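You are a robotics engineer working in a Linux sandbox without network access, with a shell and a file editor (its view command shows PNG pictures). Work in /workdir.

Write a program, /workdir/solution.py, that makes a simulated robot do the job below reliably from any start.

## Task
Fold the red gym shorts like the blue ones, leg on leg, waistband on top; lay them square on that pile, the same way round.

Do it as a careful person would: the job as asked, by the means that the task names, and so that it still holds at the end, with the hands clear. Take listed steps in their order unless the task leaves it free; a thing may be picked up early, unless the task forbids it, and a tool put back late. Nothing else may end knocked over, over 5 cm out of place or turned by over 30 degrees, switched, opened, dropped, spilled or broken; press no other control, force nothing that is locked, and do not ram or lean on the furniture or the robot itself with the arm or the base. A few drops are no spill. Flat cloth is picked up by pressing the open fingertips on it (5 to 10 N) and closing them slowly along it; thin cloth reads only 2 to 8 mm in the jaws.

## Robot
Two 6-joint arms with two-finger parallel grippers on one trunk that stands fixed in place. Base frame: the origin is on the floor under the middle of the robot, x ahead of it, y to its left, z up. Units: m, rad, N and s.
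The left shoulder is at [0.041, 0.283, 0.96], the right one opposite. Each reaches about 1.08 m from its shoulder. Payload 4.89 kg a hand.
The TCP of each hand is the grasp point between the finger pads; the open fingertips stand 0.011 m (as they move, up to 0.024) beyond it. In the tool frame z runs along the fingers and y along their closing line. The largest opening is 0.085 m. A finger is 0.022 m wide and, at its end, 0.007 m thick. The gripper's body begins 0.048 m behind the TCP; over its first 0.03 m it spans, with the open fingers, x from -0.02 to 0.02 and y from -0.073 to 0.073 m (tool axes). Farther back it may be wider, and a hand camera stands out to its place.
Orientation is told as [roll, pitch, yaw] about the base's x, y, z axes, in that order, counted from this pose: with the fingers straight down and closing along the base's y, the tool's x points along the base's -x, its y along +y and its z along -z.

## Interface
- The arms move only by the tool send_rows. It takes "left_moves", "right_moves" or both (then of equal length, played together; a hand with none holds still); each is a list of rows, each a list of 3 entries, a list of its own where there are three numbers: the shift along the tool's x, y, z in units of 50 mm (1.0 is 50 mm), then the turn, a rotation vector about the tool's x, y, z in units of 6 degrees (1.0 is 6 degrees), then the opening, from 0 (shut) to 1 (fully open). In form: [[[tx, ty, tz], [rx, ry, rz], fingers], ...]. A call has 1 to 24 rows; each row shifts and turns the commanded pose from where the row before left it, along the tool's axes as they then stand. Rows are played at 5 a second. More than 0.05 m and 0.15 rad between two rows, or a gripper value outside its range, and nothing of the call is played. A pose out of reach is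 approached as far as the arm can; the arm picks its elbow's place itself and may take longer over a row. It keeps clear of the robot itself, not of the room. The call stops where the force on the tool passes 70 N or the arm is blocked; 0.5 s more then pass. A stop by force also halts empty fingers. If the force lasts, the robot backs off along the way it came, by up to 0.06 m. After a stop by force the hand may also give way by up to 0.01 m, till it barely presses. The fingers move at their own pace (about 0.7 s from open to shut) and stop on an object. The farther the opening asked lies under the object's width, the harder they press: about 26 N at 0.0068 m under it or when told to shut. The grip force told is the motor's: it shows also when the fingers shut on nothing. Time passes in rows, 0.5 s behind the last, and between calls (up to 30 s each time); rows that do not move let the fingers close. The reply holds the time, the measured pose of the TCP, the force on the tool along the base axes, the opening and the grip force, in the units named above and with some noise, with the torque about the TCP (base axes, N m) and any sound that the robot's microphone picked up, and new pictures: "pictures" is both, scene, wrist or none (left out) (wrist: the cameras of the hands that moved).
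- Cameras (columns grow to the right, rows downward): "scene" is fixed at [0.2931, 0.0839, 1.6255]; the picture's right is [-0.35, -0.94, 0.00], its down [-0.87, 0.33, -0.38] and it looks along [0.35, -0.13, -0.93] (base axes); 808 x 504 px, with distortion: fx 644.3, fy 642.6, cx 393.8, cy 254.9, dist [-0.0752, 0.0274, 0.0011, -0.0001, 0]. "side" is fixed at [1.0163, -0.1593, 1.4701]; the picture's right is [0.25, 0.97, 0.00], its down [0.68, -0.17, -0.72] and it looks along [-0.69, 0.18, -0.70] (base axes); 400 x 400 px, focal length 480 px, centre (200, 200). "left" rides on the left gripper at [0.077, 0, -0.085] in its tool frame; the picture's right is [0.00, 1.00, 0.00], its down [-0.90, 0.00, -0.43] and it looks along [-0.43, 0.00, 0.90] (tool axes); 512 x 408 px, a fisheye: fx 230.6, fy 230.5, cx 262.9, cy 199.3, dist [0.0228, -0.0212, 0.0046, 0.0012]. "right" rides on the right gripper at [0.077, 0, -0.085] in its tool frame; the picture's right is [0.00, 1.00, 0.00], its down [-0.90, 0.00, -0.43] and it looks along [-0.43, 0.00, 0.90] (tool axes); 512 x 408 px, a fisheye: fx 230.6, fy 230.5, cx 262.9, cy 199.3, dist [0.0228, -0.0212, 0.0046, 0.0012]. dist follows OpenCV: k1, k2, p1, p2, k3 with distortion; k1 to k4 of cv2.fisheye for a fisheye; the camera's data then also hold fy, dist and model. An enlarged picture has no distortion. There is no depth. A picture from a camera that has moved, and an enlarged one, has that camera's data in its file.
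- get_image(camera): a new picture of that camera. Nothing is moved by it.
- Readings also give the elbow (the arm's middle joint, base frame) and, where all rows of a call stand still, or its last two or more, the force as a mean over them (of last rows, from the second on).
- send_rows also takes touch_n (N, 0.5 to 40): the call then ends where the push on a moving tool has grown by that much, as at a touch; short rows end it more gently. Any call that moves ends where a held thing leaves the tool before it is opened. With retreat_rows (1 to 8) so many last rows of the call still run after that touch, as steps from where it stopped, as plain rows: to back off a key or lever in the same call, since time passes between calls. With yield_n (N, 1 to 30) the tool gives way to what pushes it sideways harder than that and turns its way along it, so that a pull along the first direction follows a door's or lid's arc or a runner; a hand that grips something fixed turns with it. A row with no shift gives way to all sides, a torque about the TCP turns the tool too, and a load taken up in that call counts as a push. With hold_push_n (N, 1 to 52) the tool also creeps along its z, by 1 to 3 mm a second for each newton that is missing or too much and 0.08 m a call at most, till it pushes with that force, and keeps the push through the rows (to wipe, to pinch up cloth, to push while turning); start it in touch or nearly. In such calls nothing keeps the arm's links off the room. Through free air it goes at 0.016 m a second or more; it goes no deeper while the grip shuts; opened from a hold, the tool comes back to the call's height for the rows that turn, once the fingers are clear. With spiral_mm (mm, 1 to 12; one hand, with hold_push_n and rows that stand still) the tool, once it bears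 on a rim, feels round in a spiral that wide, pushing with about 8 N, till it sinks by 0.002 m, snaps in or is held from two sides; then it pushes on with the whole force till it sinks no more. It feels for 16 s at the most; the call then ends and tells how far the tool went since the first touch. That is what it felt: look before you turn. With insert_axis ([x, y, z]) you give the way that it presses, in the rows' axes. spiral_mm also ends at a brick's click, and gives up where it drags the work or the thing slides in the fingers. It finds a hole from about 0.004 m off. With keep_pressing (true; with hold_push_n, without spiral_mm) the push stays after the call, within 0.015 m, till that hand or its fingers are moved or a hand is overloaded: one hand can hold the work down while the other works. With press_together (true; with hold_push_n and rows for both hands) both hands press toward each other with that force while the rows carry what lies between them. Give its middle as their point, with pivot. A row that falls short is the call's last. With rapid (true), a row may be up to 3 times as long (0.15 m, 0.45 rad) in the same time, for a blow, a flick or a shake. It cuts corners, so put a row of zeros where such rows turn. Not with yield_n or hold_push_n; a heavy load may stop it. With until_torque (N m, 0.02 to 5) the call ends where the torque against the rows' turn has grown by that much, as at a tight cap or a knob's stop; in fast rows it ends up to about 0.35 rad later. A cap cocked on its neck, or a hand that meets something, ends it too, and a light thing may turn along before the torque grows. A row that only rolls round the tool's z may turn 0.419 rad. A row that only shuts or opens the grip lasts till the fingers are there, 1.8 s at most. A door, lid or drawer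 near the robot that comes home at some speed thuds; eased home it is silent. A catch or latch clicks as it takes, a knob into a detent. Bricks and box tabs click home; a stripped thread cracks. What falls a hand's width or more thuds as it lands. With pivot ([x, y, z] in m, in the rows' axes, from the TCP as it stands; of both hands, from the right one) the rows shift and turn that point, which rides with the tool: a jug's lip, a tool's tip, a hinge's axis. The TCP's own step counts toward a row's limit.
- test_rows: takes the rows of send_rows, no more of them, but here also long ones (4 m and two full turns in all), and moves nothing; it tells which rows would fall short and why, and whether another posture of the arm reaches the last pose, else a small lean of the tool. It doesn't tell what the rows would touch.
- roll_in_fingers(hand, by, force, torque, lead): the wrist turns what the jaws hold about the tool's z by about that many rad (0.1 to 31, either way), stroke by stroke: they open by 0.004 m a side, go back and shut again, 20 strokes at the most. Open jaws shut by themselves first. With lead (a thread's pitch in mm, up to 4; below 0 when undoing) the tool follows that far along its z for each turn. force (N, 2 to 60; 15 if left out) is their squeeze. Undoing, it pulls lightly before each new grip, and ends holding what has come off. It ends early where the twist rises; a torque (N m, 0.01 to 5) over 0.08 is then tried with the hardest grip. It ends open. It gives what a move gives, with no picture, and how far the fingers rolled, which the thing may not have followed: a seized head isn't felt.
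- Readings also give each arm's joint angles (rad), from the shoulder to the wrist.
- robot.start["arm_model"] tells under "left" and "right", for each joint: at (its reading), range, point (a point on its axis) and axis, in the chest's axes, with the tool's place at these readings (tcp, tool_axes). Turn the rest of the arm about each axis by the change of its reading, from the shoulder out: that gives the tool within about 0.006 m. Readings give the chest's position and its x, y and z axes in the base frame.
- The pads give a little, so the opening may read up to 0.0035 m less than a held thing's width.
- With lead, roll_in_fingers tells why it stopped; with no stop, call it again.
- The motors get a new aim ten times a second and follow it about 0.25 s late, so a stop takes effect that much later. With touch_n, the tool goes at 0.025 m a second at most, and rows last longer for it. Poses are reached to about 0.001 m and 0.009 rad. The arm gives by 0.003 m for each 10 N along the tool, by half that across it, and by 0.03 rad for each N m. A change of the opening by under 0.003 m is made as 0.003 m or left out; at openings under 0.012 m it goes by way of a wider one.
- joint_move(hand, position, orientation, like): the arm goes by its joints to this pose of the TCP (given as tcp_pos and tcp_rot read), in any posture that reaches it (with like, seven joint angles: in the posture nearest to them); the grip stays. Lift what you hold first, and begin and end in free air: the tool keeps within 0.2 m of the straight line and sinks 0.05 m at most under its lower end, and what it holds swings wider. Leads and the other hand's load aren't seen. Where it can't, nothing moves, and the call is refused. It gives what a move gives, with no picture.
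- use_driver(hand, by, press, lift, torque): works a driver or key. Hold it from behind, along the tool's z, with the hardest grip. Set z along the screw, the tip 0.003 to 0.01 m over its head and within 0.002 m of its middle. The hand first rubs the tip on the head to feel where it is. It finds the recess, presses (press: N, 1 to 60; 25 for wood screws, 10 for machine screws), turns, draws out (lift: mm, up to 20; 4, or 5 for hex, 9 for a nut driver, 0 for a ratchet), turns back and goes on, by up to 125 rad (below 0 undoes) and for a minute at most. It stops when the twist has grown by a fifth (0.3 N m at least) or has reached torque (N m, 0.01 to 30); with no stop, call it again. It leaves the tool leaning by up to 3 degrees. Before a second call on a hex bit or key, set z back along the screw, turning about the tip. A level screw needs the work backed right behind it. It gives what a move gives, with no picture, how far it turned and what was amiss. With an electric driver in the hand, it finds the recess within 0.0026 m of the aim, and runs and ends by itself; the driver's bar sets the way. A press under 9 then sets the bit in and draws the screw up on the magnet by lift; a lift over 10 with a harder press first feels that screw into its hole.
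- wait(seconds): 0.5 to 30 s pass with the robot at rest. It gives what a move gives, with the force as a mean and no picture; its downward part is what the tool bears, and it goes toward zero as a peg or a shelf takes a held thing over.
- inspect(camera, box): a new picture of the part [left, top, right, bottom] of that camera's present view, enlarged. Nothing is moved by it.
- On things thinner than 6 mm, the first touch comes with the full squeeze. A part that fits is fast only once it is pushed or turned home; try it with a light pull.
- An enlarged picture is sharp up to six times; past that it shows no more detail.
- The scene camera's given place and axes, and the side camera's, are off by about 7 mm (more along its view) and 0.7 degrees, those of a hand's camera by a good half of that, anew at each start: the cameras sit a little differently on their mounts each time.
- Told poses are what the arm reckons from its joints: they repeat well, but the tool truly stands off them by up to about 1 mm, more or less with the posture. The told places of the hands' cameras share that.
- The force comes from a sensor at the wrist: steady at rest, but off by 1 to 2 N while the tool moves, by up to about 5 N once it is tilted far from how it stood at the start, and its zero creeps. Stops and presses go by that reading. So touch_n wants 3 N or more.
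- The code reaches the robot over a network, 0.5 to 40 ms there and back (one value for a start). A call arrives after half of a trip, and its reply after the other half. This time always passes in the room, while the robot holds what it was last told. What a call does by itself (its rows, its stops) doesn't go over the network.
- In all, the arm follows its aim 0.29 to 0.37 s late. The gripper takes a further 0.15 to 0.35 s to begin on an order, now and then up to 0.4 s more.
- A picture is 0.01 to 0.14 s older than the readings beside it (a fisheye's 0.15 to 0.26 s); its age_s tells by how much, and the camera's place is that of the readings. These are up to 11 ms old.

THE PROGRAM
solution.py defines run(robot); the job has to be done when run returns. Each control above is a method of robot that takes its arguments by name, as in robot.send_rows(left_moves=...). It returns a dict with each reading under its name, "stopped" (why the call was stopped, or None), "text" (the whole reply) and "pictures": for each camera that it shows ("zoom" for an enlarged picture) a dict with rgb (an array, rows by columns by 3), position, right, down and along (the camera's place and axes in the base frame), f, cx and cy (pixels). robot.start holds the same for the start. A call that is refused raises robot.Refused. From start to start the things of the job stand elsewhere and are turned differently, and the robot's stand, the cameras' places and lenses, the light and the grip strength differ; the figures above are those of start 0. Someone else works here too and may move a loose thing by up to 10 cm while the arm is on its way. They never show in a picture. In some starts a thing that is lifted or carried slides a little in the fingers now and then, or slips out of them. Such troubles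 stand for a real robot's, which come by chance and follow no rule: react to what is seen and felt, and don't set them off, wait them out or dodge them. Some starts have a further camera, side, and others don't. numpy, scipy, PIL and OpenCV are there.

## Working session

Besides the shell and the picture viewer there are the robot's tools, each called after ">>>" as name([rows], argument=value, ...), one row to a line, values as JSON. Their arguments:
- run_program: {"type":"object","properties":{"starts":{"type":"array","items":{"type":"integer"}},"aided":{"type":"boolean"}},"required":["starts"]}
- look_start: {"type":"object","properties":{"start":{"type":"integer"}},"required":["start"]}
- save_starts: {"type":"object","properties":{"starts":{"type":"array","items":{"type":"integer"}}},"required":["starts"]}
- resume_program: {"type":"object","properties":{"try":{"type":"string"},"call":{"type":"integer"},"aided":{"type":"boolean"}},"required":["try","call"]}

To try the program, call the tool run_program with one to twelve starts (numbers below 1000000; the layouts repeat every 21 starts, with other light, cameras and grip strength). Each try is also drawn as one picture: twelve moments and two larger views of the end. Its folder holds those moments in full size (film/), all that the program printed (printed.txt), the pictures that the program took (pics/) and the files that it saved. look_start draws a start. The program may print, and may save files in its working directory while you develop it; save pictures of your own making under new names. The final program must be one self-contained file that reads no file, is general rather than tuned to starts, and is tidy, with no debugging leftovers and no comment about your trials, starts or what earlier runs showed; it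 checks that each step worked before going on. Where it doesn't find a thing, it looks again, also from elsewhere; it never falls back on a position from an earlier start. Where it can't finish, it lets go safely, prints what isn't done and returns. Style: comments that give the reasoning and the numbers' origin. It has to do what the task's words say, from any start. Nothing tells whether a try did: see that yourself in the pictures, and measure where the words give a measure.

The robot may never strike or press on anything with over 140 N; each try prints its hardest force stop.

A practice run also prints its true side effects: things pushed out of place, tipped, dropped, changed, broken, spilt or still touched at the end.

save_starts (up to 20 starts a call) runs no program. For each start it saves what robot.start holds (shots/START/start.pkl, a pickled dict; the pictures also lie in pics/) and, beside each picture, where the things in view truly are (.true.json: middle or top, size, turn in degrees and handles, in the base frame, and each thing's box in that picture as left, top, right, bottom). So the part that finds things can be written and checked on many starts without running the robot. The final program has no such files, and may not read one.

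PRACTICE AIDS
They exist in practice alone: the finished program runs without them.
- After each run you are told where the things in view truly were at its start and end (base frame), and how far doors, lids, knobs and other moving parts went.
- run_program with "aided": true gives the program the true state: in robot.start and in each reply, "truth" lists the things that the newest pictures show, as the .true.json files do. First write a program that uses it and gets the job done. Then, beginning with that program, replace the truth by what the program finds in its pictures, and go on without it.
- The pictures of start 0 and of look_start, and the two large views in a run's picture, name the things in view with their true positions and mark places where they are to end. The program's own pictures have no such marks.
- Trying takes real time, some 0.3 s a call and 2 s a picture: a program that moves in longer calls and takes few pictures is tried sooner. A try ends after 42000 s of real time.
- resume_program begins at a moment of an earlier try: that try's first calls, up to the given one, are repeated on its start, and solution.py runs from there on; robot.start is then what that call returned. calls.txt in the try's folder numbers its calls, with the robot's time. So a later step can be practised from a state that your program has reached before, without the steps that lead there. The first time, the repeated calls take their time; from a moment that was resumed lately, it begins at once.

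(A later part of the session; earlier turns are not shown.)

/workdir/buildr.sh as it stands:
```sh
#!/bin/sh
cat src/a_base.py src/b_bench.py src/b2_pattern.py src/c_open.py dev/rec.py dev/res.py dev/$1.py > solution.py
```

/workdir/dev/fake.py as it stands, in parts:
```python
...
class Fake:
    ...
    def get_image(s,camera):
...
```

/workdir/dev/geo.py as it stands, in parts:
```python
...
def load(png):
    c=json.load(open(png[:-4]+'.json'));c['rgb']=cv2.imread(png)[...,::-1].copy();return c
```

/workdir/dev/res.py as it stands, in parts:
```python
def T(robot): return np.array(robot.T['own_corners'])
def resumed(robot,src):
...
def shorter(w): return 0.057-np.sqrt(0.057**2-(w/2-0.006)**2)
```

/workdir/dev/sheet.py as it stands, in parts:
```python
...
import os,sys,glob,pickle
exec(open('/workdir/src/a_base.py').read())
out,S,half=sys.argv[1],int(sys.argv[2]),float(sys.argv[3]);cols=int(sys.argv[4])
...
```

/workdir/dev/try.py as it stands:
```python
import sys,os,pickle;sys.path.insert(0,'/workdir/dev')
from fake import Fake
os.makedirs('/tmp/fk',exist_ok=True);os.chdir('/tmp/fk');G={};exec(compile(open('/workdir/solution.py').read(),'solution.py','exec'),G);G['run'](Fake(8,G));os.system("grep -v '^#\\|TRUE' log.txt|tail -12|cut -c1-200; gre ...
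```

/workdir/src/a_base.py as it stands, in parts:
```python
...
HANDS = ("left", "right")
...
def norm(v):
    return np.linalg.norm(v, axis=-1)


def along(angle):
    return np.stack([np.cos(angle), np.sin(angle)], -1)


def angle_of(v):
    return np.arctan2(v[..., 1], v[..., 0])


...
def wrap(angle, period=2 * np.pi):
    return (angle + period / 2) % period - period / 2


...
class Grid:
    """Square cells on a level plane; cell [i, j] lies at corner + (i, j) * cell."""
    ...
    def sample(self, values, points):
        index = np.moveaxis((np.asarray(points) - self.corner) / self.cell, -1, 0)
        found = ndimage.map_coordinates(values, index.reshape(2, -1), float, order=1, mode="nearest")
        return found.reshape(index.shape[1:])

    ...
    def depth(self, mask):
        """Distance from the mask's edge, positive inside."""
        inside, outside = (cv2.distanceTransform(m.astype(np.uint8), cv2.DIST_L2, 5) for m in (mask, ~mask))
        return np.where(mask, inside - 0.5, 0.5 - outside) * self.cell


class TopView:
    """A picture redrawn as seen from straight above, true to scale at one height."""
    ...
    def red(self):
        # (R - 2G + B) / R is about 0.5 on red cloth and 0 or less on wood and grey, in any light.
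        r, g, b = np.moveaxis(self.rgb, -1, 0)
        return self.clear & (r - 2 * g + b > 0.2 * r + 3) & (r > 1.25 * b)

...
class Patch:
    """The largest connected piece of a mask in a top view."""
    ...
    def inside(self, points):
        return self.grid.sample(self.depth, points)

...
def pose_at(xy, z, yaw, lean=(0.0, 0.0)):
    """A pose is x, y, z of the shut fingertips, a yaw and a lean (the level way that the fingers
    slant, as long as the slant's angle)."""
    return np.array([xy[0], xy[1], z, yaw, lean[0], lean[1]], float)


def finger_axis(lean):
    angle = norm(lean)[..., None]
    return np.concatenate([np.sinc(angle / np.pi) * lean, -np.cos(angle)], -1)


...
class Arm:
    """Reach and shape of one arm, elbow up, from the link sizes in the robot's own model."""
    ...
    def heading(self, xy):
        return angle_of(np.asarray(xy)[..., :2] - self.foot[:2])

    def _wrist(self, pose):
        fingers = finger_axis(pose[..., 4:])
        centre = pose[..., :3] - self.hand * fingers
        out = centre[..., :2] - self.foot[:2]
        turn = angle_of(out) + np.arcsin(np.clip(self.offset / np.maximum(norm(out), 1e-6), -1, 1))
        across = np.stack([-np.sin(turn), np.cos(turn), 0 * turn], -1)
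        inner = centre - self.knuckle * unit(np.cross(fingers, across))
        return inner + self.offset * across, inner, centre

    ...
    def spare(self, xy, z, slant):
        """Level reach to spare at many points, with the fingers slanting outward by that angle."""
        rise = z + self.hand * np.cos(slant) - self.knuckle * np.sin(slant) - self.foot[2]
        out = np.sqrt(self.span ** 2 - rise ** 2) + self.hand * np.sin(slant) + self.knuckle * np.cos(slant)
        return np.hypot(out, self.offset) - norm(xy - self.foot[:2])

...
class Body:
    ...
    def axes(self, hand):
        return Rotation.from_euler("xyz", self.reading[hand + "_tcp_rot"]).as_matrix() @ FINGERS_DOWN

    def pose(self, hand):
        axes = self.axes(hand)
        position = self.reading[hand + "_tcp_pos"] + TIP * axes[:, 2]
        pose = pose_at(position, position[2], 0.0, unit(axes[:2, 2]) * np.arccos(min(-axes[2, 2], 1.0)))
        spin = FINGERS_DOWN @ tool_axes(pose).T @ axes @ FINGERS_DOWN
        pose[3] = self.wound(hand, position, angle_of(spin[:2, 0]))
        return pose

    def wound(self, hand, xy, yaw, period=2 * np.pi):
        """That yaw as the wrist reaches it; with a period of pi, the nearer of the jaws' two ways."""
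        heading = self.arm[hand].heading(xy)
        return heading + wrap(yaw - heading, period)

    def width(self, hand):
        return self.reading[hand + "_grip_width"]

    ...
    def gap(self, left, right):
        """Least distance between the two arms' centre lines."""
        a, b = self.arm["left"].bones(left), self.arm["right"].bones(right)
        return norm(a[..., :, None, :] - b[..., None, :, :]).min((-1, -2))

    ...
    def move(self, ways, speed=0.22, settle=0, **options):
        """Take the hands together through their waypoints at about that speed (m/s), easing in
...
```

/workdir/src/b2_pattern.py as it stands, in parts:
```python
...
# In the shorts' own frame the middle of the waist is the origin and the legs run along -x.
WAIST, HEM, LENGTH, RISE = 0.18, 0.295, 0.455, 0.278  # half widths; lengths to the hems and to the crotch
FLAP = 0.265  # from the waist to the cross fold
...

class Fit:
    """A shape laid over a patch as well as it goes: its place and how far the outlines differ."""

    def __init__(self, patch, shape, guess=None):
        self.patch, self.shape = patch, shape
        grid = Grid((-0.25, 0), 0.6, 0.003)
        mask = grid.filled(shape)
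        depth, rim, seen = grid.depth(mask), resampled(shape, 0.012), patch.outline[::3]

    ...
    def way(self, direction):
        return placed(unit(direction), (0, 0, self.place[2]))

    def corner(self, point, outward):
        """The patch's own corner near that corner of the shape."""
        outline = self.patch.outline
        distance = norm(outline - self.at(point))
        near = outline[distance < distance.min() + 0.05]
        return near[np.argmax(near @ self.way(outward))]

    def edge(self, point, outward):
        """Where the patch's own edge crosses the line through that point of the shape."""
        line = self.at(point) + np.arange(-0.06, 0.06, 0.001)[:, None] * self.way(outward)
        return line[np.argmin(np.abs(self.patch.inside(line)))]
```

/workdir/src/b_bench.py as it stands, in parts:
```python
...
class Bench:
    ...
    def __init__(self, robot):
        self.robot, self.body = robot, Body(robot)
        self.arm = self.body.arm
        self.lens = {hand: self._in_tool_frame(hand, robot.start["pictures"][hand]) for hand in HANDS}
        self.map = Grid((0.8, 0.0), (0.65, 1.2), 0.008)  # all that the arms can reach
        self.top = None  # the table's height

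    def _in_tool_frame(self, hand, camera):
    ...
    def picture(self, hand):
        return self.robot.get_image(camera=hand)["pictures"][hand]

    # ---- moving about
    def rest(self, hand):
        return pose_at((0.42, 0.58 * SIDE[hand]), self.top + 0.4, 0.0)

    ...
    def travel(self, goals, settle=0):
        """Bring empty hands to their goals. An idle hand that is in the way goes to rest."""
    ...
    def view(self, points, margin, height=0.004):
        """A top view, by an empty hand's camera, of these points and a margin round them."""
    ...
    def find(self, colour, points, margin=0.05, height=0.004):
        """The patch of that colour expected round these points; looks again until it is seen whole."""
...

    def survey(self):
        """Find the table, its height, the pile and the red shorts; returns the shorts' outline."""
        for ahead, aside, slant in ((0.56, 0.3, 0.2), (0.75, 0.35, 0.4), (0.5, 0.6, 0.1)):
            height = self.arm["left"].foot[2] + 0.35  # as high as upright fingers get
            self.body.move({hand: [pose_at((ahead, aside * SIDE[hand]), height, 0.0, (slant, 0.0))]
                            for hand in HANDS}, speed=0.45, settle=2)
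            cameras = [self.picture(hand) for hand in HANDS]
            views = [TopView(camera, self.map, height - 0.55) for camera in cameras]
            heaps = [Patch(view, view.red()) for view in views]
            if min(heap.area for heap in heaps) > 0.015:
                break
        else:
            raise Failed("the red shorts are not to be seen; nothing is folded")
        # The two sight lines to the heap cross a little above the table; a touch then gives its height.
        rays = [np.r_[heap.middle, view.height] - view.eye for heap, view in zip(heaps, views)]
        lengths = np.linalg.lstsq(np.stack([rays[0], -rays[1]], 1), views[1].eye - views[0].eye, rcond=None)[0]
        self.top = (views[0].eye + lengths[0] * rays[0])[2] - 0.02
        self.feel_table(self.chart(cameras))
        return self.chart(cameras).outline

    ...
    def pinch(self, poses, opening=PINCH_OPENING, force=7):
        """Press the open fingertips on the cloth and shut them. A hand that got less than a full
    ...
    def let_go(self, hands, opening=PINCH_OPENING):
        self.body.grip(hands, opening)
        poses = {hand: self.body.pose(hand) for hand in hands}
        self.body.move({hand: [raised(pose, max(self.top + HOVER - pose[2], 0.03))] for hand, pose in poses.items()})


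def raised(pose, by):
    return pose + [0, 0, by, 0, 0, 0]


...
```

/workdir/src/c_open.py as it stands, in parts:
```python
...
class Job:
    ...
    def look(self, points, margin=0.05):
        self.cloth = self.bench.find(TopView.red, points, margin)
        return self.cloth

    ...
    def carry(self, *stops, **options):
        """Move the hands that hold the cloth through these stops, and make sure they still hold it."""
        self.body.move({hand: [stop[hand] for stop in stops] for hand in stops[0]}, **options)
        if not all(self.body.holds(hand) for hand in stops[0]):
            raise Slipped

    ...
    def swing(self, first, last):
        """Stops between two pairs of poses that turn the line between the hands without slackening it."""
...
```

View /workdir/pics/a.png

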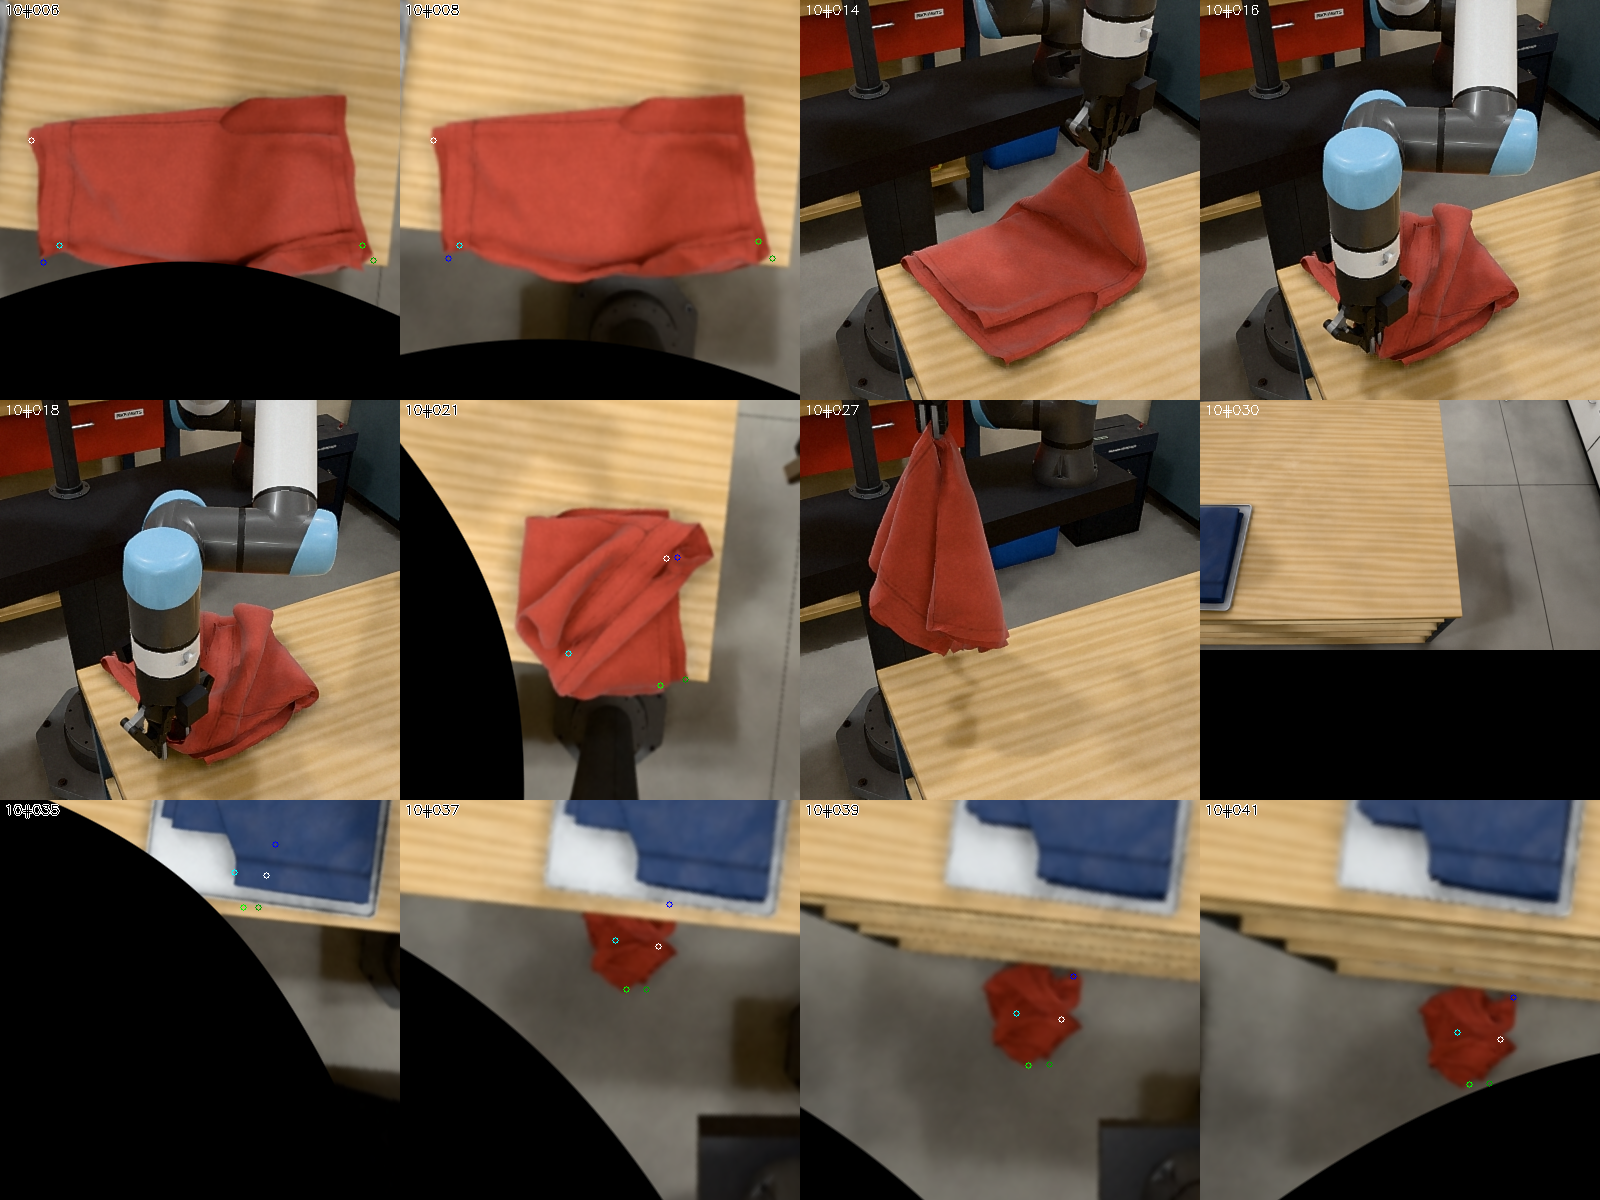

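```bash
cd /workdir && python - <<'E'
import pickle
S=pickle.load(open('/workdir/shots/0/start.pkl','rb'));print(S['arm_model']['left']['range'],S['arm_model']['right']['range'])
exec(open('src/a_base.py').read())
for h in HANDS:
    a=Arm(h,S);p=np.array(S[h+'_tcp_pos']);print(a.offset,a.heading(p)+np.arcsin(a.offset/norm(p[:2]-a.foot[:2])),S[h+'_joint angles'],a.knuckle,a.hand,a.span)
    print([ (s,round(float(a.spare(a.foot[:2],0.80,s)),3)) for s in (-.6,-.3,0,.3,.5,.7,.9,1.1)])
E
python dev/sheet.py pics/a.png 750 0.375 2 9:10:#58 9:16:#83
```

```text
[[-2.96706, 2.96706], [-1.65806, 1.95477], [0.0, 0.0], [0.03491, 2.86234], [-1.15192, 4.76475], [-2.96706, 2.96706], [-3.05433, 3.05433]] [[-2.96706, 2.96706], [-1.65806, 1.95477], [0.0, 0.0], [0.03491, 2.86234], [-1.15192, 4.76475], [-2.96706, 2.96706], [-3.05433, 3.05433]]
0.13404029999999997 -0.13944075391720456 [0.14, 0.012, 0.0, 1.871, 1.885, 1.571, 0.14] 0.10000491999999997 0.26597882 0.8090274492175973
[(-0.6, 0.745), (-0.3, 0.827), (0, 0.912), (0.3, 0.99), (0.5, 1.033), (0.7, 1.065), (0.9, 1.085), (1.1, 1.089)]
-0.13394705999999998 0.0984628147926031 [0.098, 0.059, 0.0, 1.592, 1.651, 1.571, 0.098] 0.10004768000000007 0.26602091 0.8090846857119774
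[(-0.6, 0.745), (-0.3, 0.827), (0, 0.912), (0.3, 0.99), (0.5, 1.033), (0.7, 1.065), (0.9, 1.085), (1.1, 1.09)]
```

View /workdir/pics/a.png

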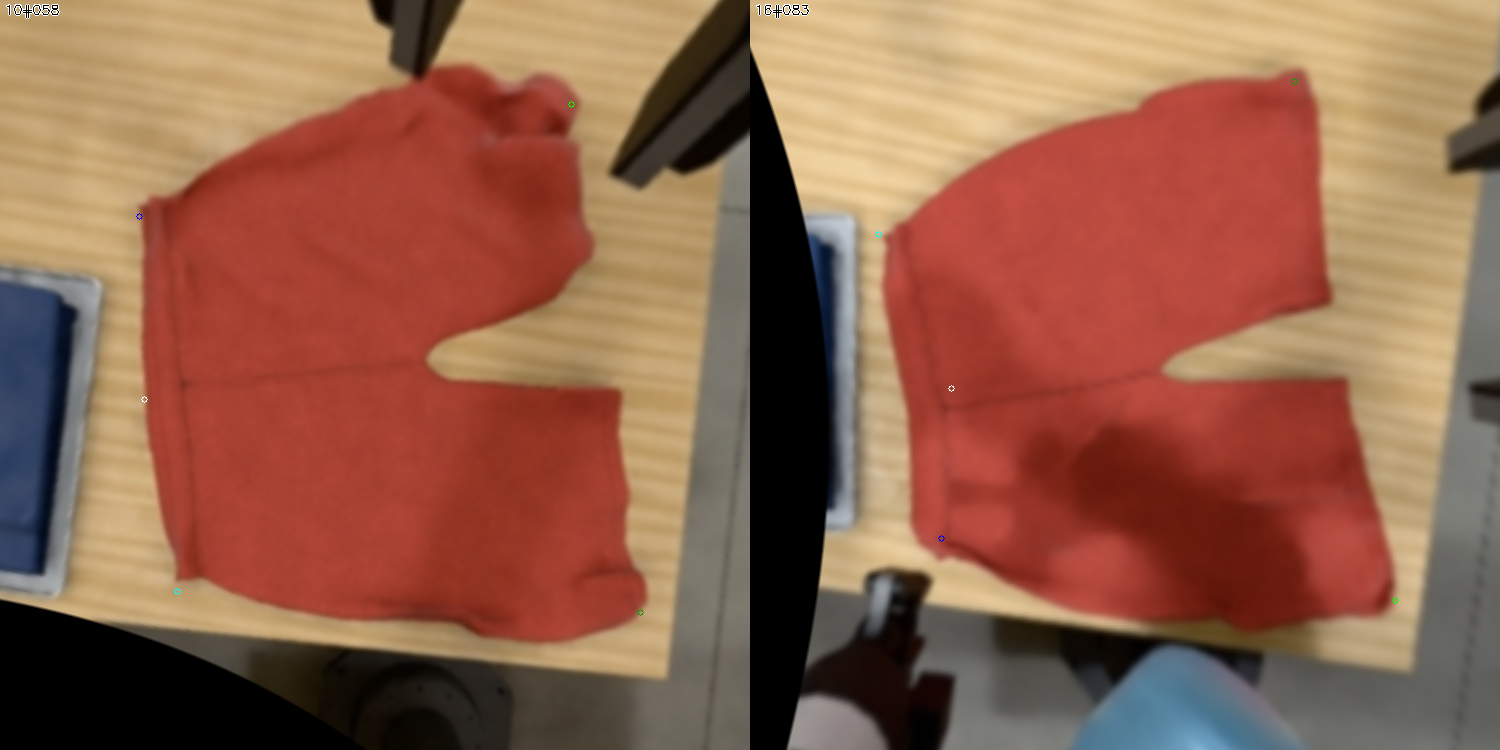

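```bash
cd /workdir && python - <<'E'
p='/workdir/src/a_base.py'
s=open(p).read()
s=s.replace('''    def _wrist(self, pose):
        fingers = finger_axis(pose[..., 4:])
        centre = pose[..., :3] - self.hand * fingers
        out = centre[..., :2] - self.foot[:2]
        turn = angle_of(out) + np.arcsin(np.clip(self.offset / np.maximum(norm(out), 1e-6), -1, 1))
''','''    def swivel(self, xy):
        """The way the arm's plane runs with the wrist over xy; the wrist's roll is counted from it."""
        distance = np.maximum(norm(np.asarray(xy)[..., :2] - self.foot[:2]), abs(self.offset))
        return self.heading(xy) + np.arcsin(self.offset / distance)

    def _wrist(self, pose):
        fingers = finger_axis(pose[..., 4:])
        centre = pose[..., :3] - self.hand * fingers
        turn = self.swivel(centre)
''')
s=s.replace('''        heading = self.arm[hand].heading(xy)
        return heading + wrap(yaw - heading, period)''','''        swivel = self.arm[hand].swivel(xy)
        return swivel + wrap(yaw - swivel, period)''')
open(p,'w').write(s)
p='/workdir/src/b_bench.py'
s=open(p).read()
s=s.replace('''        return self.robot.get_image(camera=hand)["pictures"][hand]
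''','''        camera = self.robot.get_image(camera=hand)["pictures"][hand]
        return dict(camera, position=camera["position"] + self.body.axes(hand) @ self.mount_error[hand])
''')
s=s.replace('''        self.top = None  # the table's height
''','''        self.mount_error = {hand: np.zeros(3) for hand in HANDS}
        self.top = None  # the table's height
''')
s=s.replace('''    def survey(self):''','''    def calibrate(self, hand, target):
        """Find how far a hand's camera is off. It looks at the shorts twice from one spot, turned half
        round: its error turns with it, whatever the shape of what it sees."""
        arm, grid = self.arm[hand], Grid(target, 0.35, 0.002)
        eye = target + min(arm.spare(target, self.top + 0.36, 0.0) - 0.08, 0) * along(arm.heading(target))
        for _ in range(3):
            views, turns = [], []
            for yaw in arm.heading(eye) + np.array([-0.5, 0.5]) * np.pi:
                self.travel({hand: pose_at(eye + self.lens[hand]["position"][0] * along(yaw), self.top + 0.36, yaw)}, 2)
                views.append(TopView(self.picture(hand), grid, self.top + 0.02))
                turns.append(self.body.axes(hand)[:2, :2])
            both = grid.depth(views[0].clear & views[1].clear)
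            first, second = (Patch(view, view.red()) for view in views)
            if min(first.area, second.area) < 0.005:
                return
            rim = first.outline[grid.sample(both, first.outline) > 0.03]
            fit = least_squares(lambda shift: second.inside(rim + shift), (0.001, 0.001), loss="soft_l1", f_scale=0.002)
            print("calibrate", hand, fit.x, np.abs(fit.fun).mean(), len(rim))  # DEV
            self.mount_error[hand][:2] += np.linalg.solve(turns[0] - turns[1], fit.x)
            if norm(fit.x) < 0.004:  # repeated until the two views agree, in case the shorts were moved meanwhile
                return

    def survey(self):''')
open(p,'w').write(s)
p='/workdir/src/b2_pattern.py'
s=open(p).read()
a=s.index('WAIST, HEM,');b=s.index('class Fit')
s=s[:a]+'''WAIST, HEM, LENGTH, RISE = 0.188, 0.298, 0.462, 0.283  # half widths; lengths to the hems and to the crotch
FLAP, HIP = 0.265, 0.27  # from the waist to the cross fold, and the half width there
HALF = np.array([(0, 0), (0, WAIST), (-0.04, 0.192), (-0.09, 0.22), (-0.16, 0.248), (-FLAP, HIP), (-LENGTH, HEM),
                 (-LENGTH, 0.056), (-0.305, 0.018), (-RISE, 0)])
OPEN = np.vstack([HALF, HALF[-2:0:-1] * [1, -1]])
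FOLDED = np.array([(-FLAP, 0), (-FLAP, HIP), (-LENGTH, HEM), (-LENGTH, 0.208), (0.04 - 2 * FLAP, 0.192),
                   (-2 * FLAP, WAIST), (-2 * FLAP, 0)])


'''+s[b:]
open(p,'w').write(s)
E
cat > dev/x2.py <<'E'

def main(robot):
    j,b,body,seen=resumed(robot,'009_start10');c=seen(73)
    for h in HANDS: b.calibrate(h,c.middle)
    print('RES mount',b.mount_error)
    fit=Fit(j.look(c.outline,0.03),HALF);print('RES',fit.place,fit.corner((0,WAIST),(1,1)),fit.corner((-LENGTH,HEM),(-1,1)),T(robot))
    x=fit.way((1,0));y=fit.way((0,1));ay=angle_of(y)
    # pin with the left, sweep with the right
    body.opening.update(left=0.04,right=0.07);z=b.top+0.0065-shorter(0.07)
    yl=b.arm['left'].swivel(c.middle)+wrap(ay-b.arm['left'].swivel(c.middle)+1)-1;yr=body.wound('right',c.middle,ay+np.pi)
    pin=pose_at(fit.at((-0.12,0.03)),b.top+0.002,yl+np.pi);a=fit.at((-0.25,0.16));e=fit.at((-0.24,0.29))
    print('gap',body.gap(pin,pose_at(a,z,yr)))
    assert b.travel({'left':raised(pin,0.05),'right':pose_at(a,z+0.05,yr)})
    body.move({'left':[raised(pin,-0.002)],'right':[pose_at(a,z,yr)]},speed=0.1)
    body.move({'right':[pose_at(e,z,yr),pose_at(e+0.02*y,z+0.08,yr)]},speed=0.1)
    b.let_go(['left'])
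    fit=Fit(j.look(j.cloth.outline,0.03),HALF,fit.place)
    K=fit.edge((-FLAP+0.02,0),(0,-1))-0.02*x+0.016*y;S=fit.edge((-FLAP,HIP),(0,1))-0.02*y
    ok=b.pinch({'left':pose_at(K,b.top+0.002,yl),'right':pose_at(S,b.top+0.002,yr)},0.045,10);print('RES',ok,body.width('left'),body.width('right'))
    span=norm(K-S);P={h:body.pose(h) for h in HANDS};zp=b.top+0.036
    up={h:raised(P[h],0.33) for h in HANDS}
    j.carry(up,speed=0.15,settle=2);robot.get_image(camera='side')
    fw=j.goal.way((1,0));diag=j.goal.way((0.115,0.14))
    end={'right':j.goal.at((-FLAP-0.015,0.018)),'left':j.goal.at((-FLAP-0.015,0.018+span))}
    dl=next(d for d in np.arange(0,0.4,0.005) if b.spare('right',end['right']-d*diag,0.05,0.45)>0);print('RES delta',dl)
    turn=wrap(angle_of(fw)-angle_of(-x))
    at=lambda back,hz:{h:pose_at(end[h]-dl*diag-back*fw,zp+hz,P[h][3]+turn) for h in HANDS}
    j.carry(*j.swing(up,at(0.265,0.28)),speed=0.2,settle=2);robot.get_image(camera='side')
    j.carry(at(0.235,0.22),at(0.04,0.035),at(0,0.014),speed=0.15);robot.get_image(camera='side')
    b.let_go(['right'],0.045);b.travel({'right':b.rest('right')});robot.get_image(camera='side')
    p=body.pose('left')
    j.carry({'left':raised(p,0.01)},{'left':pose_at(end['left'],zp+0.02,p[3])},speed=0.1)
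    b.let_go(['left'],0.045);robot.get_image(camera='side')
    j.cloth=b.find(TopView.red,j.goal.at(FOLDED),0.05,0.042)
E
./buildr.sh x2; python dev/try.py
```

```text
 [0.623 0.228 0.751]
 [0.519 0.21  0.756]
 [0.519 0.079 0.752]]
gap 0.08594756326864077
Traceback (most recent call last):
  File "solution.py", line 917, in run
    try: main(Rec(robot))
         ~~~~^^^^^^^^^^^^
  File "solution.py", line 950, in main
    assert b.travel({'left':raised(pin,0.05),'right':pose_at(a,z+0.05,yr)})
           ~~~~~~~~^^^^^^^^^^^^^^^^^^^^^^^^^^^^^^^^^^^^^^^^^^^^^^^^^^^^^^^^
AssertionError
#11 t=17.2 w=1 travel n=8 {'rapid': True
CRASH :
  File "solution.py", line 917, in run
    try: main(Rec(robot))
         ~~~~^^^^^^^^^^^^
  File "solution.py", line 950, in main
    assert b.travel({'left':raised(pin,0.05),'right':pose_at(a,z+0.05,yr)})
           ~~~~~~~~^^^^^^^^^^^^^^^^^^^^^^^^^^^^^^^^^^^^^^^^^^^^^^^^^^^^^^^^
AssertionError
```

```bash
cd /workdir && ls && wc -l src/* dev/* && cat src/a_base.py
```

```text
build.sh
buildr.sh
dev
pics
runs
shots
solution.py
src
start0
  341 src/a_base.py
   52 src/b2_pattern.py
  268 src/b_bench.py
  223 src/c_open.py
   14 dev/e1.py
   35 dev/e2.py
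    6 dev/e3.py
   25 dev/e4.py
   71 dev/e5.py
   51 dev/fake.py
   23 dev/geo.py
   88 dev/lib0.py
   10 dev/mont.py
   16 dev/plans.py
   36 dev/rec.py
   17 dev/res.py
   34 dev/sheet.py
   28 dev/t1.py
   21 dev/t2.py
    3 dev/try.py
   33 dev/x1.py
   34 dev/x2.py
 1429 total
import cv2
import numpy as np
from scipy import ndimage
from scipy.optimize import least_squares
from scipy.spatial import cKDTree
from scipy.spatial.transform import Rotation

HANDS = ("left", "right")
OTHER = {"left": "right", "right": "left"}
SIDE = {"left": 1.0, "right": -1.0}
FINGERS_DOWN = np.diag([-1.0, 1.0, -1.0])  # the tool's axes at roll = pitch = yaw = 0
FULL_OPENING = 0.085
TIP = 0.024  # the shut fingertips stand this far beyond the TCP


class Failed(Exception):
    """The job cannot be finished; the text says what is left undone."""


# ---------------------------------------------------------------- plane geometry

def unit(v):
    v = np.asarray(v, float)
    return v / np.maximum(np.linalg.norm(v, axis=-1, keepdims=True), 1e-9)


def norm(v):
    return np.linalg.norm(v, axis=-1)


def along(angle):
    return np.stack([np.cos(angle), np.sin(angle)], -1)


def angle_of(v):
    return np.arctan2(v[..., 1], v[..., 0])


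def left_of(v):
    return np.stack([-v[..., 1], v[..., 0]], -1)


def wrap(angle, period=2 * np.pi):
    return (angle + period / 2) % period - period / 2


def placed(points, place):
    """Points of a shape (n, 2) put at one or many places (..., 3: x, y, turn)."""
    points, place = np.asarray(points, float), np.asarray(place, float)
    if points.ndim > 1:
        place = place[..., None, :]
    ex = along(place[..., 2])
    return place[..., :2] + points[..., :1] * ex + points[..., 1:] * left_of(ex)


def unplaced(points, place):
    ex = along(place[2])
    return (np.asarray(points) - place[:2]) @ np.stack([ex, left_of(ex)], -1)


def resampled(polygon, step):
    """Evenly spaced points round a closed polygon."""
    ring = np.vstack([polygon, polygon[:1]])
    run = np.r_[0, np.cumsum(norm(np.diff(ring, axis=0)))]
    at = np.linspace(0, run[-1], max(int(run[-1] / step), 3), endpoint=False)
    return np.stack([np.interp(at, run, ring[:, k]) for k in (0, 1)], -1)


# ---------------------------------------------------------------- pictures

def project(camera, points):
    """Pixels of base-frame points in a hand's fisheye, and whether each is in clear view."""
    ray = points - camera["position"]
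    x, y, z = (ray @ camera[axis] for axis in ("right", "down", "along"))
    radius = np.hypot(x, y) + 1e-12
    angle = np.arctan2(radius, z)
    k, a2 = camera["dist"], angle ** 2
    scale = angle * (1 + a2 * (k[0] + a2 * (k[1] + a2 * (k[2] + a2 * k[3])))) / radius
    u, v = x * scale * camera["f"] + camera["cx"], y * scale * camera["fy"] + camera["cy"]
    rows, columns = camera["rgb"].shape[:2]
    # The lens is black past 1.08 rad. The open fingertips enter the picture at y/z = 0.18 and
    # x/z = +-0.33; between them the view is free down to the palm, at y/z = 0.7.
    clear = (angle < 1.08) & (u > 1) & (u < columns - 2) & (v > 1) & (v < rows - 2)
    clear &= (y < 0.13 * z) | ((np.abs(x) < 0.26 * z) & (y < 0.55 * z))
    return u, v, clear


class Grid:
    """Square cells on a level plane; cell [i, j] lies at corner + (i, j) * cell."""

    def __init__(self, middle, half_size, cell):
        half_size = np.broadcast_to(half_size, 2)
        self.corner, self.cell = np.asarray(middle) - half_size, cell
        self.shape = tuple(np.round(2 * half_size / cell).astype(int))

    def points(self):
        return self.corner + np.moveaxis(np.indices(self.shape), 0, -1) * self.cell

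    def sample(self, values, points):
        index = np.moveaxis((np.asarray(points) - self.corner) / self.cell, -1, 0)
        found = ndimage.map_coordinates(values, index.reshape(2, -1), float, order=1, mode="nearest")
        return found.reshape(index.shape[1:])

    def filled(self, polygon):
        mask = np.zeros(self.shape, np.uint8)
        corners = np.round((polygon - self.corner)[:, ::-1] / self.cell * 16).astype(np.int32)
        return cv2.fillPoly(mask, [corners], 1, shift=4) > 0

    def depth(self, mask):
        """Distance from the mask's edge, positive inside."""
        inside, outside = (cv2.distanceTransform(m.astype(np.uint8), cv2.DIST_L2, 5) for m in (mask, ~mask))
        return np.where(mask, inside - 0.5, 0.5 - outside) * self.cell


class TopView:
    """A picture redrawn as seen from straight above, true to scale at one height."""

    def __init__(self, camera, grid, height):
        self.grid, self.eye, self.height = grid, camera["position"], height
        u, v, self.clear = project(camera, np.dstack([grid.points(), np.full(grid.shape, height)]))
        smooth = cv2.GaussianBlur(camera["rgb"].astype(np.float32), (0, 0), 0.7)
        self.rgb = cv2.remap(smooth, u.astype(np.float32), v.astype(np.float32), cv2.INTER_LINEAR)

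    def red(self):
        # (R - 2G + B) / R is about 0.5 on red cloth and 0 or less on wood and grey, in any light.
        r, g, b = np.moveaxis(self.rgb, -1, 0)
        return self.clear & (r - 2 * g + b > 0.2 * r + 3) & (r > 1.25 * b)

    def blue(self):
        # Navy has green nearer to red than to blue, unlike the arms' pale blue caps or teal paint.
        r, g, b = np.moveaxis(self.rgb, -1, 0)
        return self.clear & (b - r > 0.17 * b + 3) & (b - g > 0.9 * (g - r)) & (b - g > 0.12 * b)

    def yellowness(self):
        r, g, b = np.moveaxis(self.rgb, -1, 0)
        return (np.minimum(r, g) - b) / (g + 10)


class Patch:
    """The largest connected piece of a mask in a top view."""

    def __init__(self, view, mask):
        self.view, self.grid = view, view.grid
        labels, count = ndimage.label(ndimage.binary_opening(mask))
        self.area = 0.0
        if count == 0:
            return
        self.mask = ndimage.binary_fill_holes(labels == 1 + np.argmax(np.bincount(labels.ravel())[1:]))
        self.points = self.grid.points()[self.mask]
        self.area = len(self.points) * self.grid.cell ** 2
        self.middle = self.points.mean(0)
        self.depth = self.grid.depth(self.mask)
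        rim = cv2.findContours(self.mask.astype(np.uint8), cv2.RETR_EXTERNAL, cv2.CHAIN_APPROX_NONE)[0][0]
        self.outline = resampled(self.grid.corner + rim[:, 0, ::-1] * self.grid.cell, 0.004)
        hidden = ~ndimage.binary_erosion(view.clear, iterations=2)
        self.whole = not (hidden & self.mask).any()

    def inside(self, points):
        return self.grid.sample(self.depth, points)

    def inward(self, point, radius=0.04):
        """The way from a point of the outline into the patch."""
        return unit(self.points[norm(self.points - point) < radius].mean(0) - point)

    def corners(self, arm=0.035, widest=2.3):
        """Jutting corners as (point, angle between the outline's two sides), sharpest first."""
        k = int(arm / 0.004)
        before, after = (np.roll(self.outline, s, 0) - self.outline for s in (k, -k))
        angle = (angle_of(before) - angle_of(after)) % (2 * np.pi)
        sharpest = (angle == ndimage.minimum_filter1d(angle, k + 1, mode="wrap")) & (angle < widest)
        return sorted(zip(self.outline[sharpest], angle[sharpest]), key=lambda corner: corner[1])


# ---------------------------------------------------------------- arms

def pose_at(xy, z, yaw, lean=(0.0, 0.0)):
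    """A pose is x, y, z of the shut fingertips, a yaw and a lean (the level way that the fingers
    slant, as long as the slant's angle)."""
    return np.array([xy[0], xy[1], z, yaw, lean[0], lean[1]], float)


def finger_axis(lean):
    angle = norm(lean)[..., None]
    return np.concatenate([np.sinc(angle / np.pi) * lean, -np.cos(angle)], -1)


def tool_axes(pose):
    slant = np.stack([pose[..., 5], -pose[..., 4], 0 * pose[..., 4]], -1)
    spin = pose[..., 3:4] * [0, 0, 1.0]
    return (Rotation.from_rotvec(slant) * Rotation.from_rotvec(spin)).as_matrix() @ FINGERS_DOWN


class Arm:
    """Reach and shape of one arm, elbow up, from the link sizes in the robot's own model."""

    def __init__(self, hand, start):
        model = start["arm_model"][hand]
        point, across = np.array(model["point"]), np.array(model["axis"][1])
        flat = point - np.outer(point @ across, across)
        self.foot = point[0] + start["chest position"]
        self.upper, self.fore = norm(flat[3] - flat[1]), norm(flat[4] - flat[3])
        self.offset = (point[0] - point[5]) @ across
        self.knuckle, to_tcp = np.abs(np.array(model["axis"][5:]) @ (model["tcp"] - point[5]))
        self.hand = to_tcp + TIP
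        self.span = self.upper + self.fore - 0.008  # short of a straight elbow, where the joints race

    def heading(self, xy):
        return angle_of(np.asarray(xy)[..., :2] - self.foot[:2])

    def swivel(self, xy):
        """The way the arm's plane runs with the wrist over xy; the wrist's roll is counted from it."""
        distance = np.maximum(norm(np.asarray(xy)[..., :2] - self.foot[:2]), abs(self.offset))
        return self.heading(xy) + np.arcsin(self.offset / distance)

    def _wrist(self, pose):
        fingers = finger_axis(pose[..., 4:])
        centre = pose[..., :3] - self.hand * fingers
        turn = self.swivel(centre)
        across = np.stack([-np.sin(turn), np.cos(turn), 0 * turn], -1)
        inner = centre - self.knuckle * unit(np.cross(fingers, across))
        return inner + self.offset * across, inner, centre

    def slack(self, pose):
        """Reach to spare in a pose."""
        return self.span - norm(self._wrist(pose)[0] - self.foot)

    def spare(self, xy, z, slant):
        """Level reach to spare at many points, with the fingers slanting outward by that angle."""
        rise = z + self.hand * np.cos(slant) - self.knuckle * np.sin(slant) - self.foot[2]
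        out = np.sqrt(self.span ** 2 - rise ** 2) + self.hand * np.sin(slant) + self.knuckle * np.cos(slant)
        return np.hypot(out, self.offset) - norm(xy - self.foot[:2])

    def reaching(self, poses):
        """The poses with the fingers slanted outward just as far as it takes to reach them."""
        poses = np.array(poses, float)
        out = along(self.heading(poses))
        short = np.ones(len(poses), bool)
        while short.any():
            short[short] = (self.slack(poses[short]) < 0) & (norm(poses[short, 4:]) < 1.1)
            poses[short, 4:] += 0.01 * out[short]
        return poses

    def bones(self, pose):
        """Points along the arm from the elbow to the fingers."""
        wrist, inner, centre = self._wrist(pose)
        span = np.minimum(norm(wrist - self.foot), self.upper + self.fore - 1e-4)[..., None]
        line = unit(wrist - self.foot)
        ahead = (self.upper ** 2 - self.fore ** 2 + span ** 2) / (2 * span)
        up = unit([0, 0, 1.0] - line * line[..., 2:])
        elbow = self.foot + ahead * line + np.sqrt(np.maximum(self.upper ** 2 - ahead ** 2, 0)) * up
        links = ((elbow, wrist, 6), (inner, centre, 2), (centre, pose[..., :3], 4))
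        return np.concatenate([np.linspace(a, b, n, axis=-2) for a, b, n in links], -2)


class Body:
    """Moves the two hands through poses in the base frame and keeps the latest readings."""

    def __init__(self, robot):
        self.robot, self.reading = robot, robot.start
        self.arm = {hand: Arm(hand, robot.start) for hand in HANDS}
        self.opening = {hand: FULL_OPENING for hand in HANDS}

    def axes(self, hand):
        return Rotation.from_euler("xyz", self.reading[hand + "_tcp_rot"]).as_matrix() @ FINGERS_DOWN

    def pose(self, hand):
        axes = self.axes(hand)
        position = self.reading[hand + "_tcp_pos"] + TIP * axes[:, 2]
        pose = pose_at(position, position[2], 0.0, unit(axes[:2, 2]) * np.arccos(min(-axes[2, 2], 1.0)))
        spin = FINGERS_DOWN @ tool_axes(pose).T @ axes @ FINGERS_DOWN
        pose[3] = self.wound(hand, position, angle_of(spin[:2, 0]))
        return pose

    def wound(self, hand, xy, yaw, period=2 * np.pi):
        """That yaw as the wrist reaches it; with a period of pi, the nearer of the jaws' two ways."""
        swivel = self.arm[hand].swivel(xy)
        return swivel + wrap(yaw - swivel, period)

    def width(self, hand):
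        return self.reading[hand + "_grip_width"]

    def holds(self, hand):
        """One layer of the cloth reads 1.7 mm in the shut jaws, and empty jaws read 0."""
        return self.opening[hand] == 0 and self.width(hand) > 0.0007

    def gap(self, left, right):
        """Least distance between the two arms' centre lines."""
        a, b = self.arm["left"].bones(left), self.arm["right"].bones(right)
        return norm(a[..., :, None, :] - b[..., None, :, :]).min((-1, -2))

    def send(self, rows, **options):
        self.reading = self.robot.send_rows(**{hand + "_moves": r for hand, r in rows.items()}, **options)
        return self.reading["stopped"]

    def still(self, hand, count):
        return [[[0.0] * 3, [0.0] * 3, self.opening[hand] / FULL_OPENING]] * count

    def grip(self, hands, opening):
        self.opening.update({hand: opening for hand in hands})
        self.send({hand: self.still(hand, 1) for hand in hands})

    def trace(self, ways):
        """Close-set, reachable poses from where the hands are through their waypoints."""
        paths = {}
        for hand, way in ways.items():
            stops = np.vstack([self.pose(hand), way])
            legs = [np.linspace(a, b, 40, endpoint=False) for a, b in zip(stops, stops[1:])]
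            paths[hand] = self.arm[hand].reaching(np.vstack(legs + [stops[-1:]]))
            paths[hand][0] = stops[0]
        return paths

    def move(self, ways, speed=0.22, settle=0, **options):
        """Take the hands together through their waypoints at about that speed (m/s), easing in
        and out. Returns why the move was stopped, or None."""
        rapid = speed > 0.24  # plain rows: 0.05 m and 0.15 rad each, five a second
        paths = self.trace(ways)
        effort = 1e-6
        for path in paths.values():
            step = np.diff(path, axis=0)
            effort = np.maximum(effort, norm(step[:, :3]) / (speed / 5))
            effort = np.maximum(effort, (np.abs(step[:, 3]) + norm(step[:, 4:])) / (0.3 if rapid else 0.135))
        run = np.r_[0, np.cumsum(effort)]
        shares = np.r_[0.5, np.ones(max(int(np.ceil(run[-1] - 1.3)), 0)), 0.6, 0.2]
        at = np.cumsum(shares) / shares.sum() * run[-1]
        rows = {}
        for hand, path in paths.items():
            poses = np.vstack([path[0], np.stack([np.interp(at, run, column) for column in path.T], -1)])
            axes = tool_axes(poses)
            back = axes[:-1].transpose(0, 2, 1)
            shifts = (back @ np.diff(poses[:, :3] - TIP * axes[:, :, 2], axis=0)[..., None])[..., 0] / 0.05
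            turns = Rotation.from_matrix(back @ axes[1:]).as_rotvec(degrees=True) / 6
            fingers = self.opening[hand] / FULL_OPENING
            rows[hand] = [[s.tolist(), t.tolist(), fingers] for s, t in zip(shifts, turns)]
            rows[hand] += self.still(hand, settle)
        if rapid:
            options["rapid"] = True
        for first in range(0, len(at) + settle, 24):
            stopped = self.send({hand: r[first:first + 24] for hand, r in rows.items()}, **options)
            if stopped:
                return stopped
        return None
```

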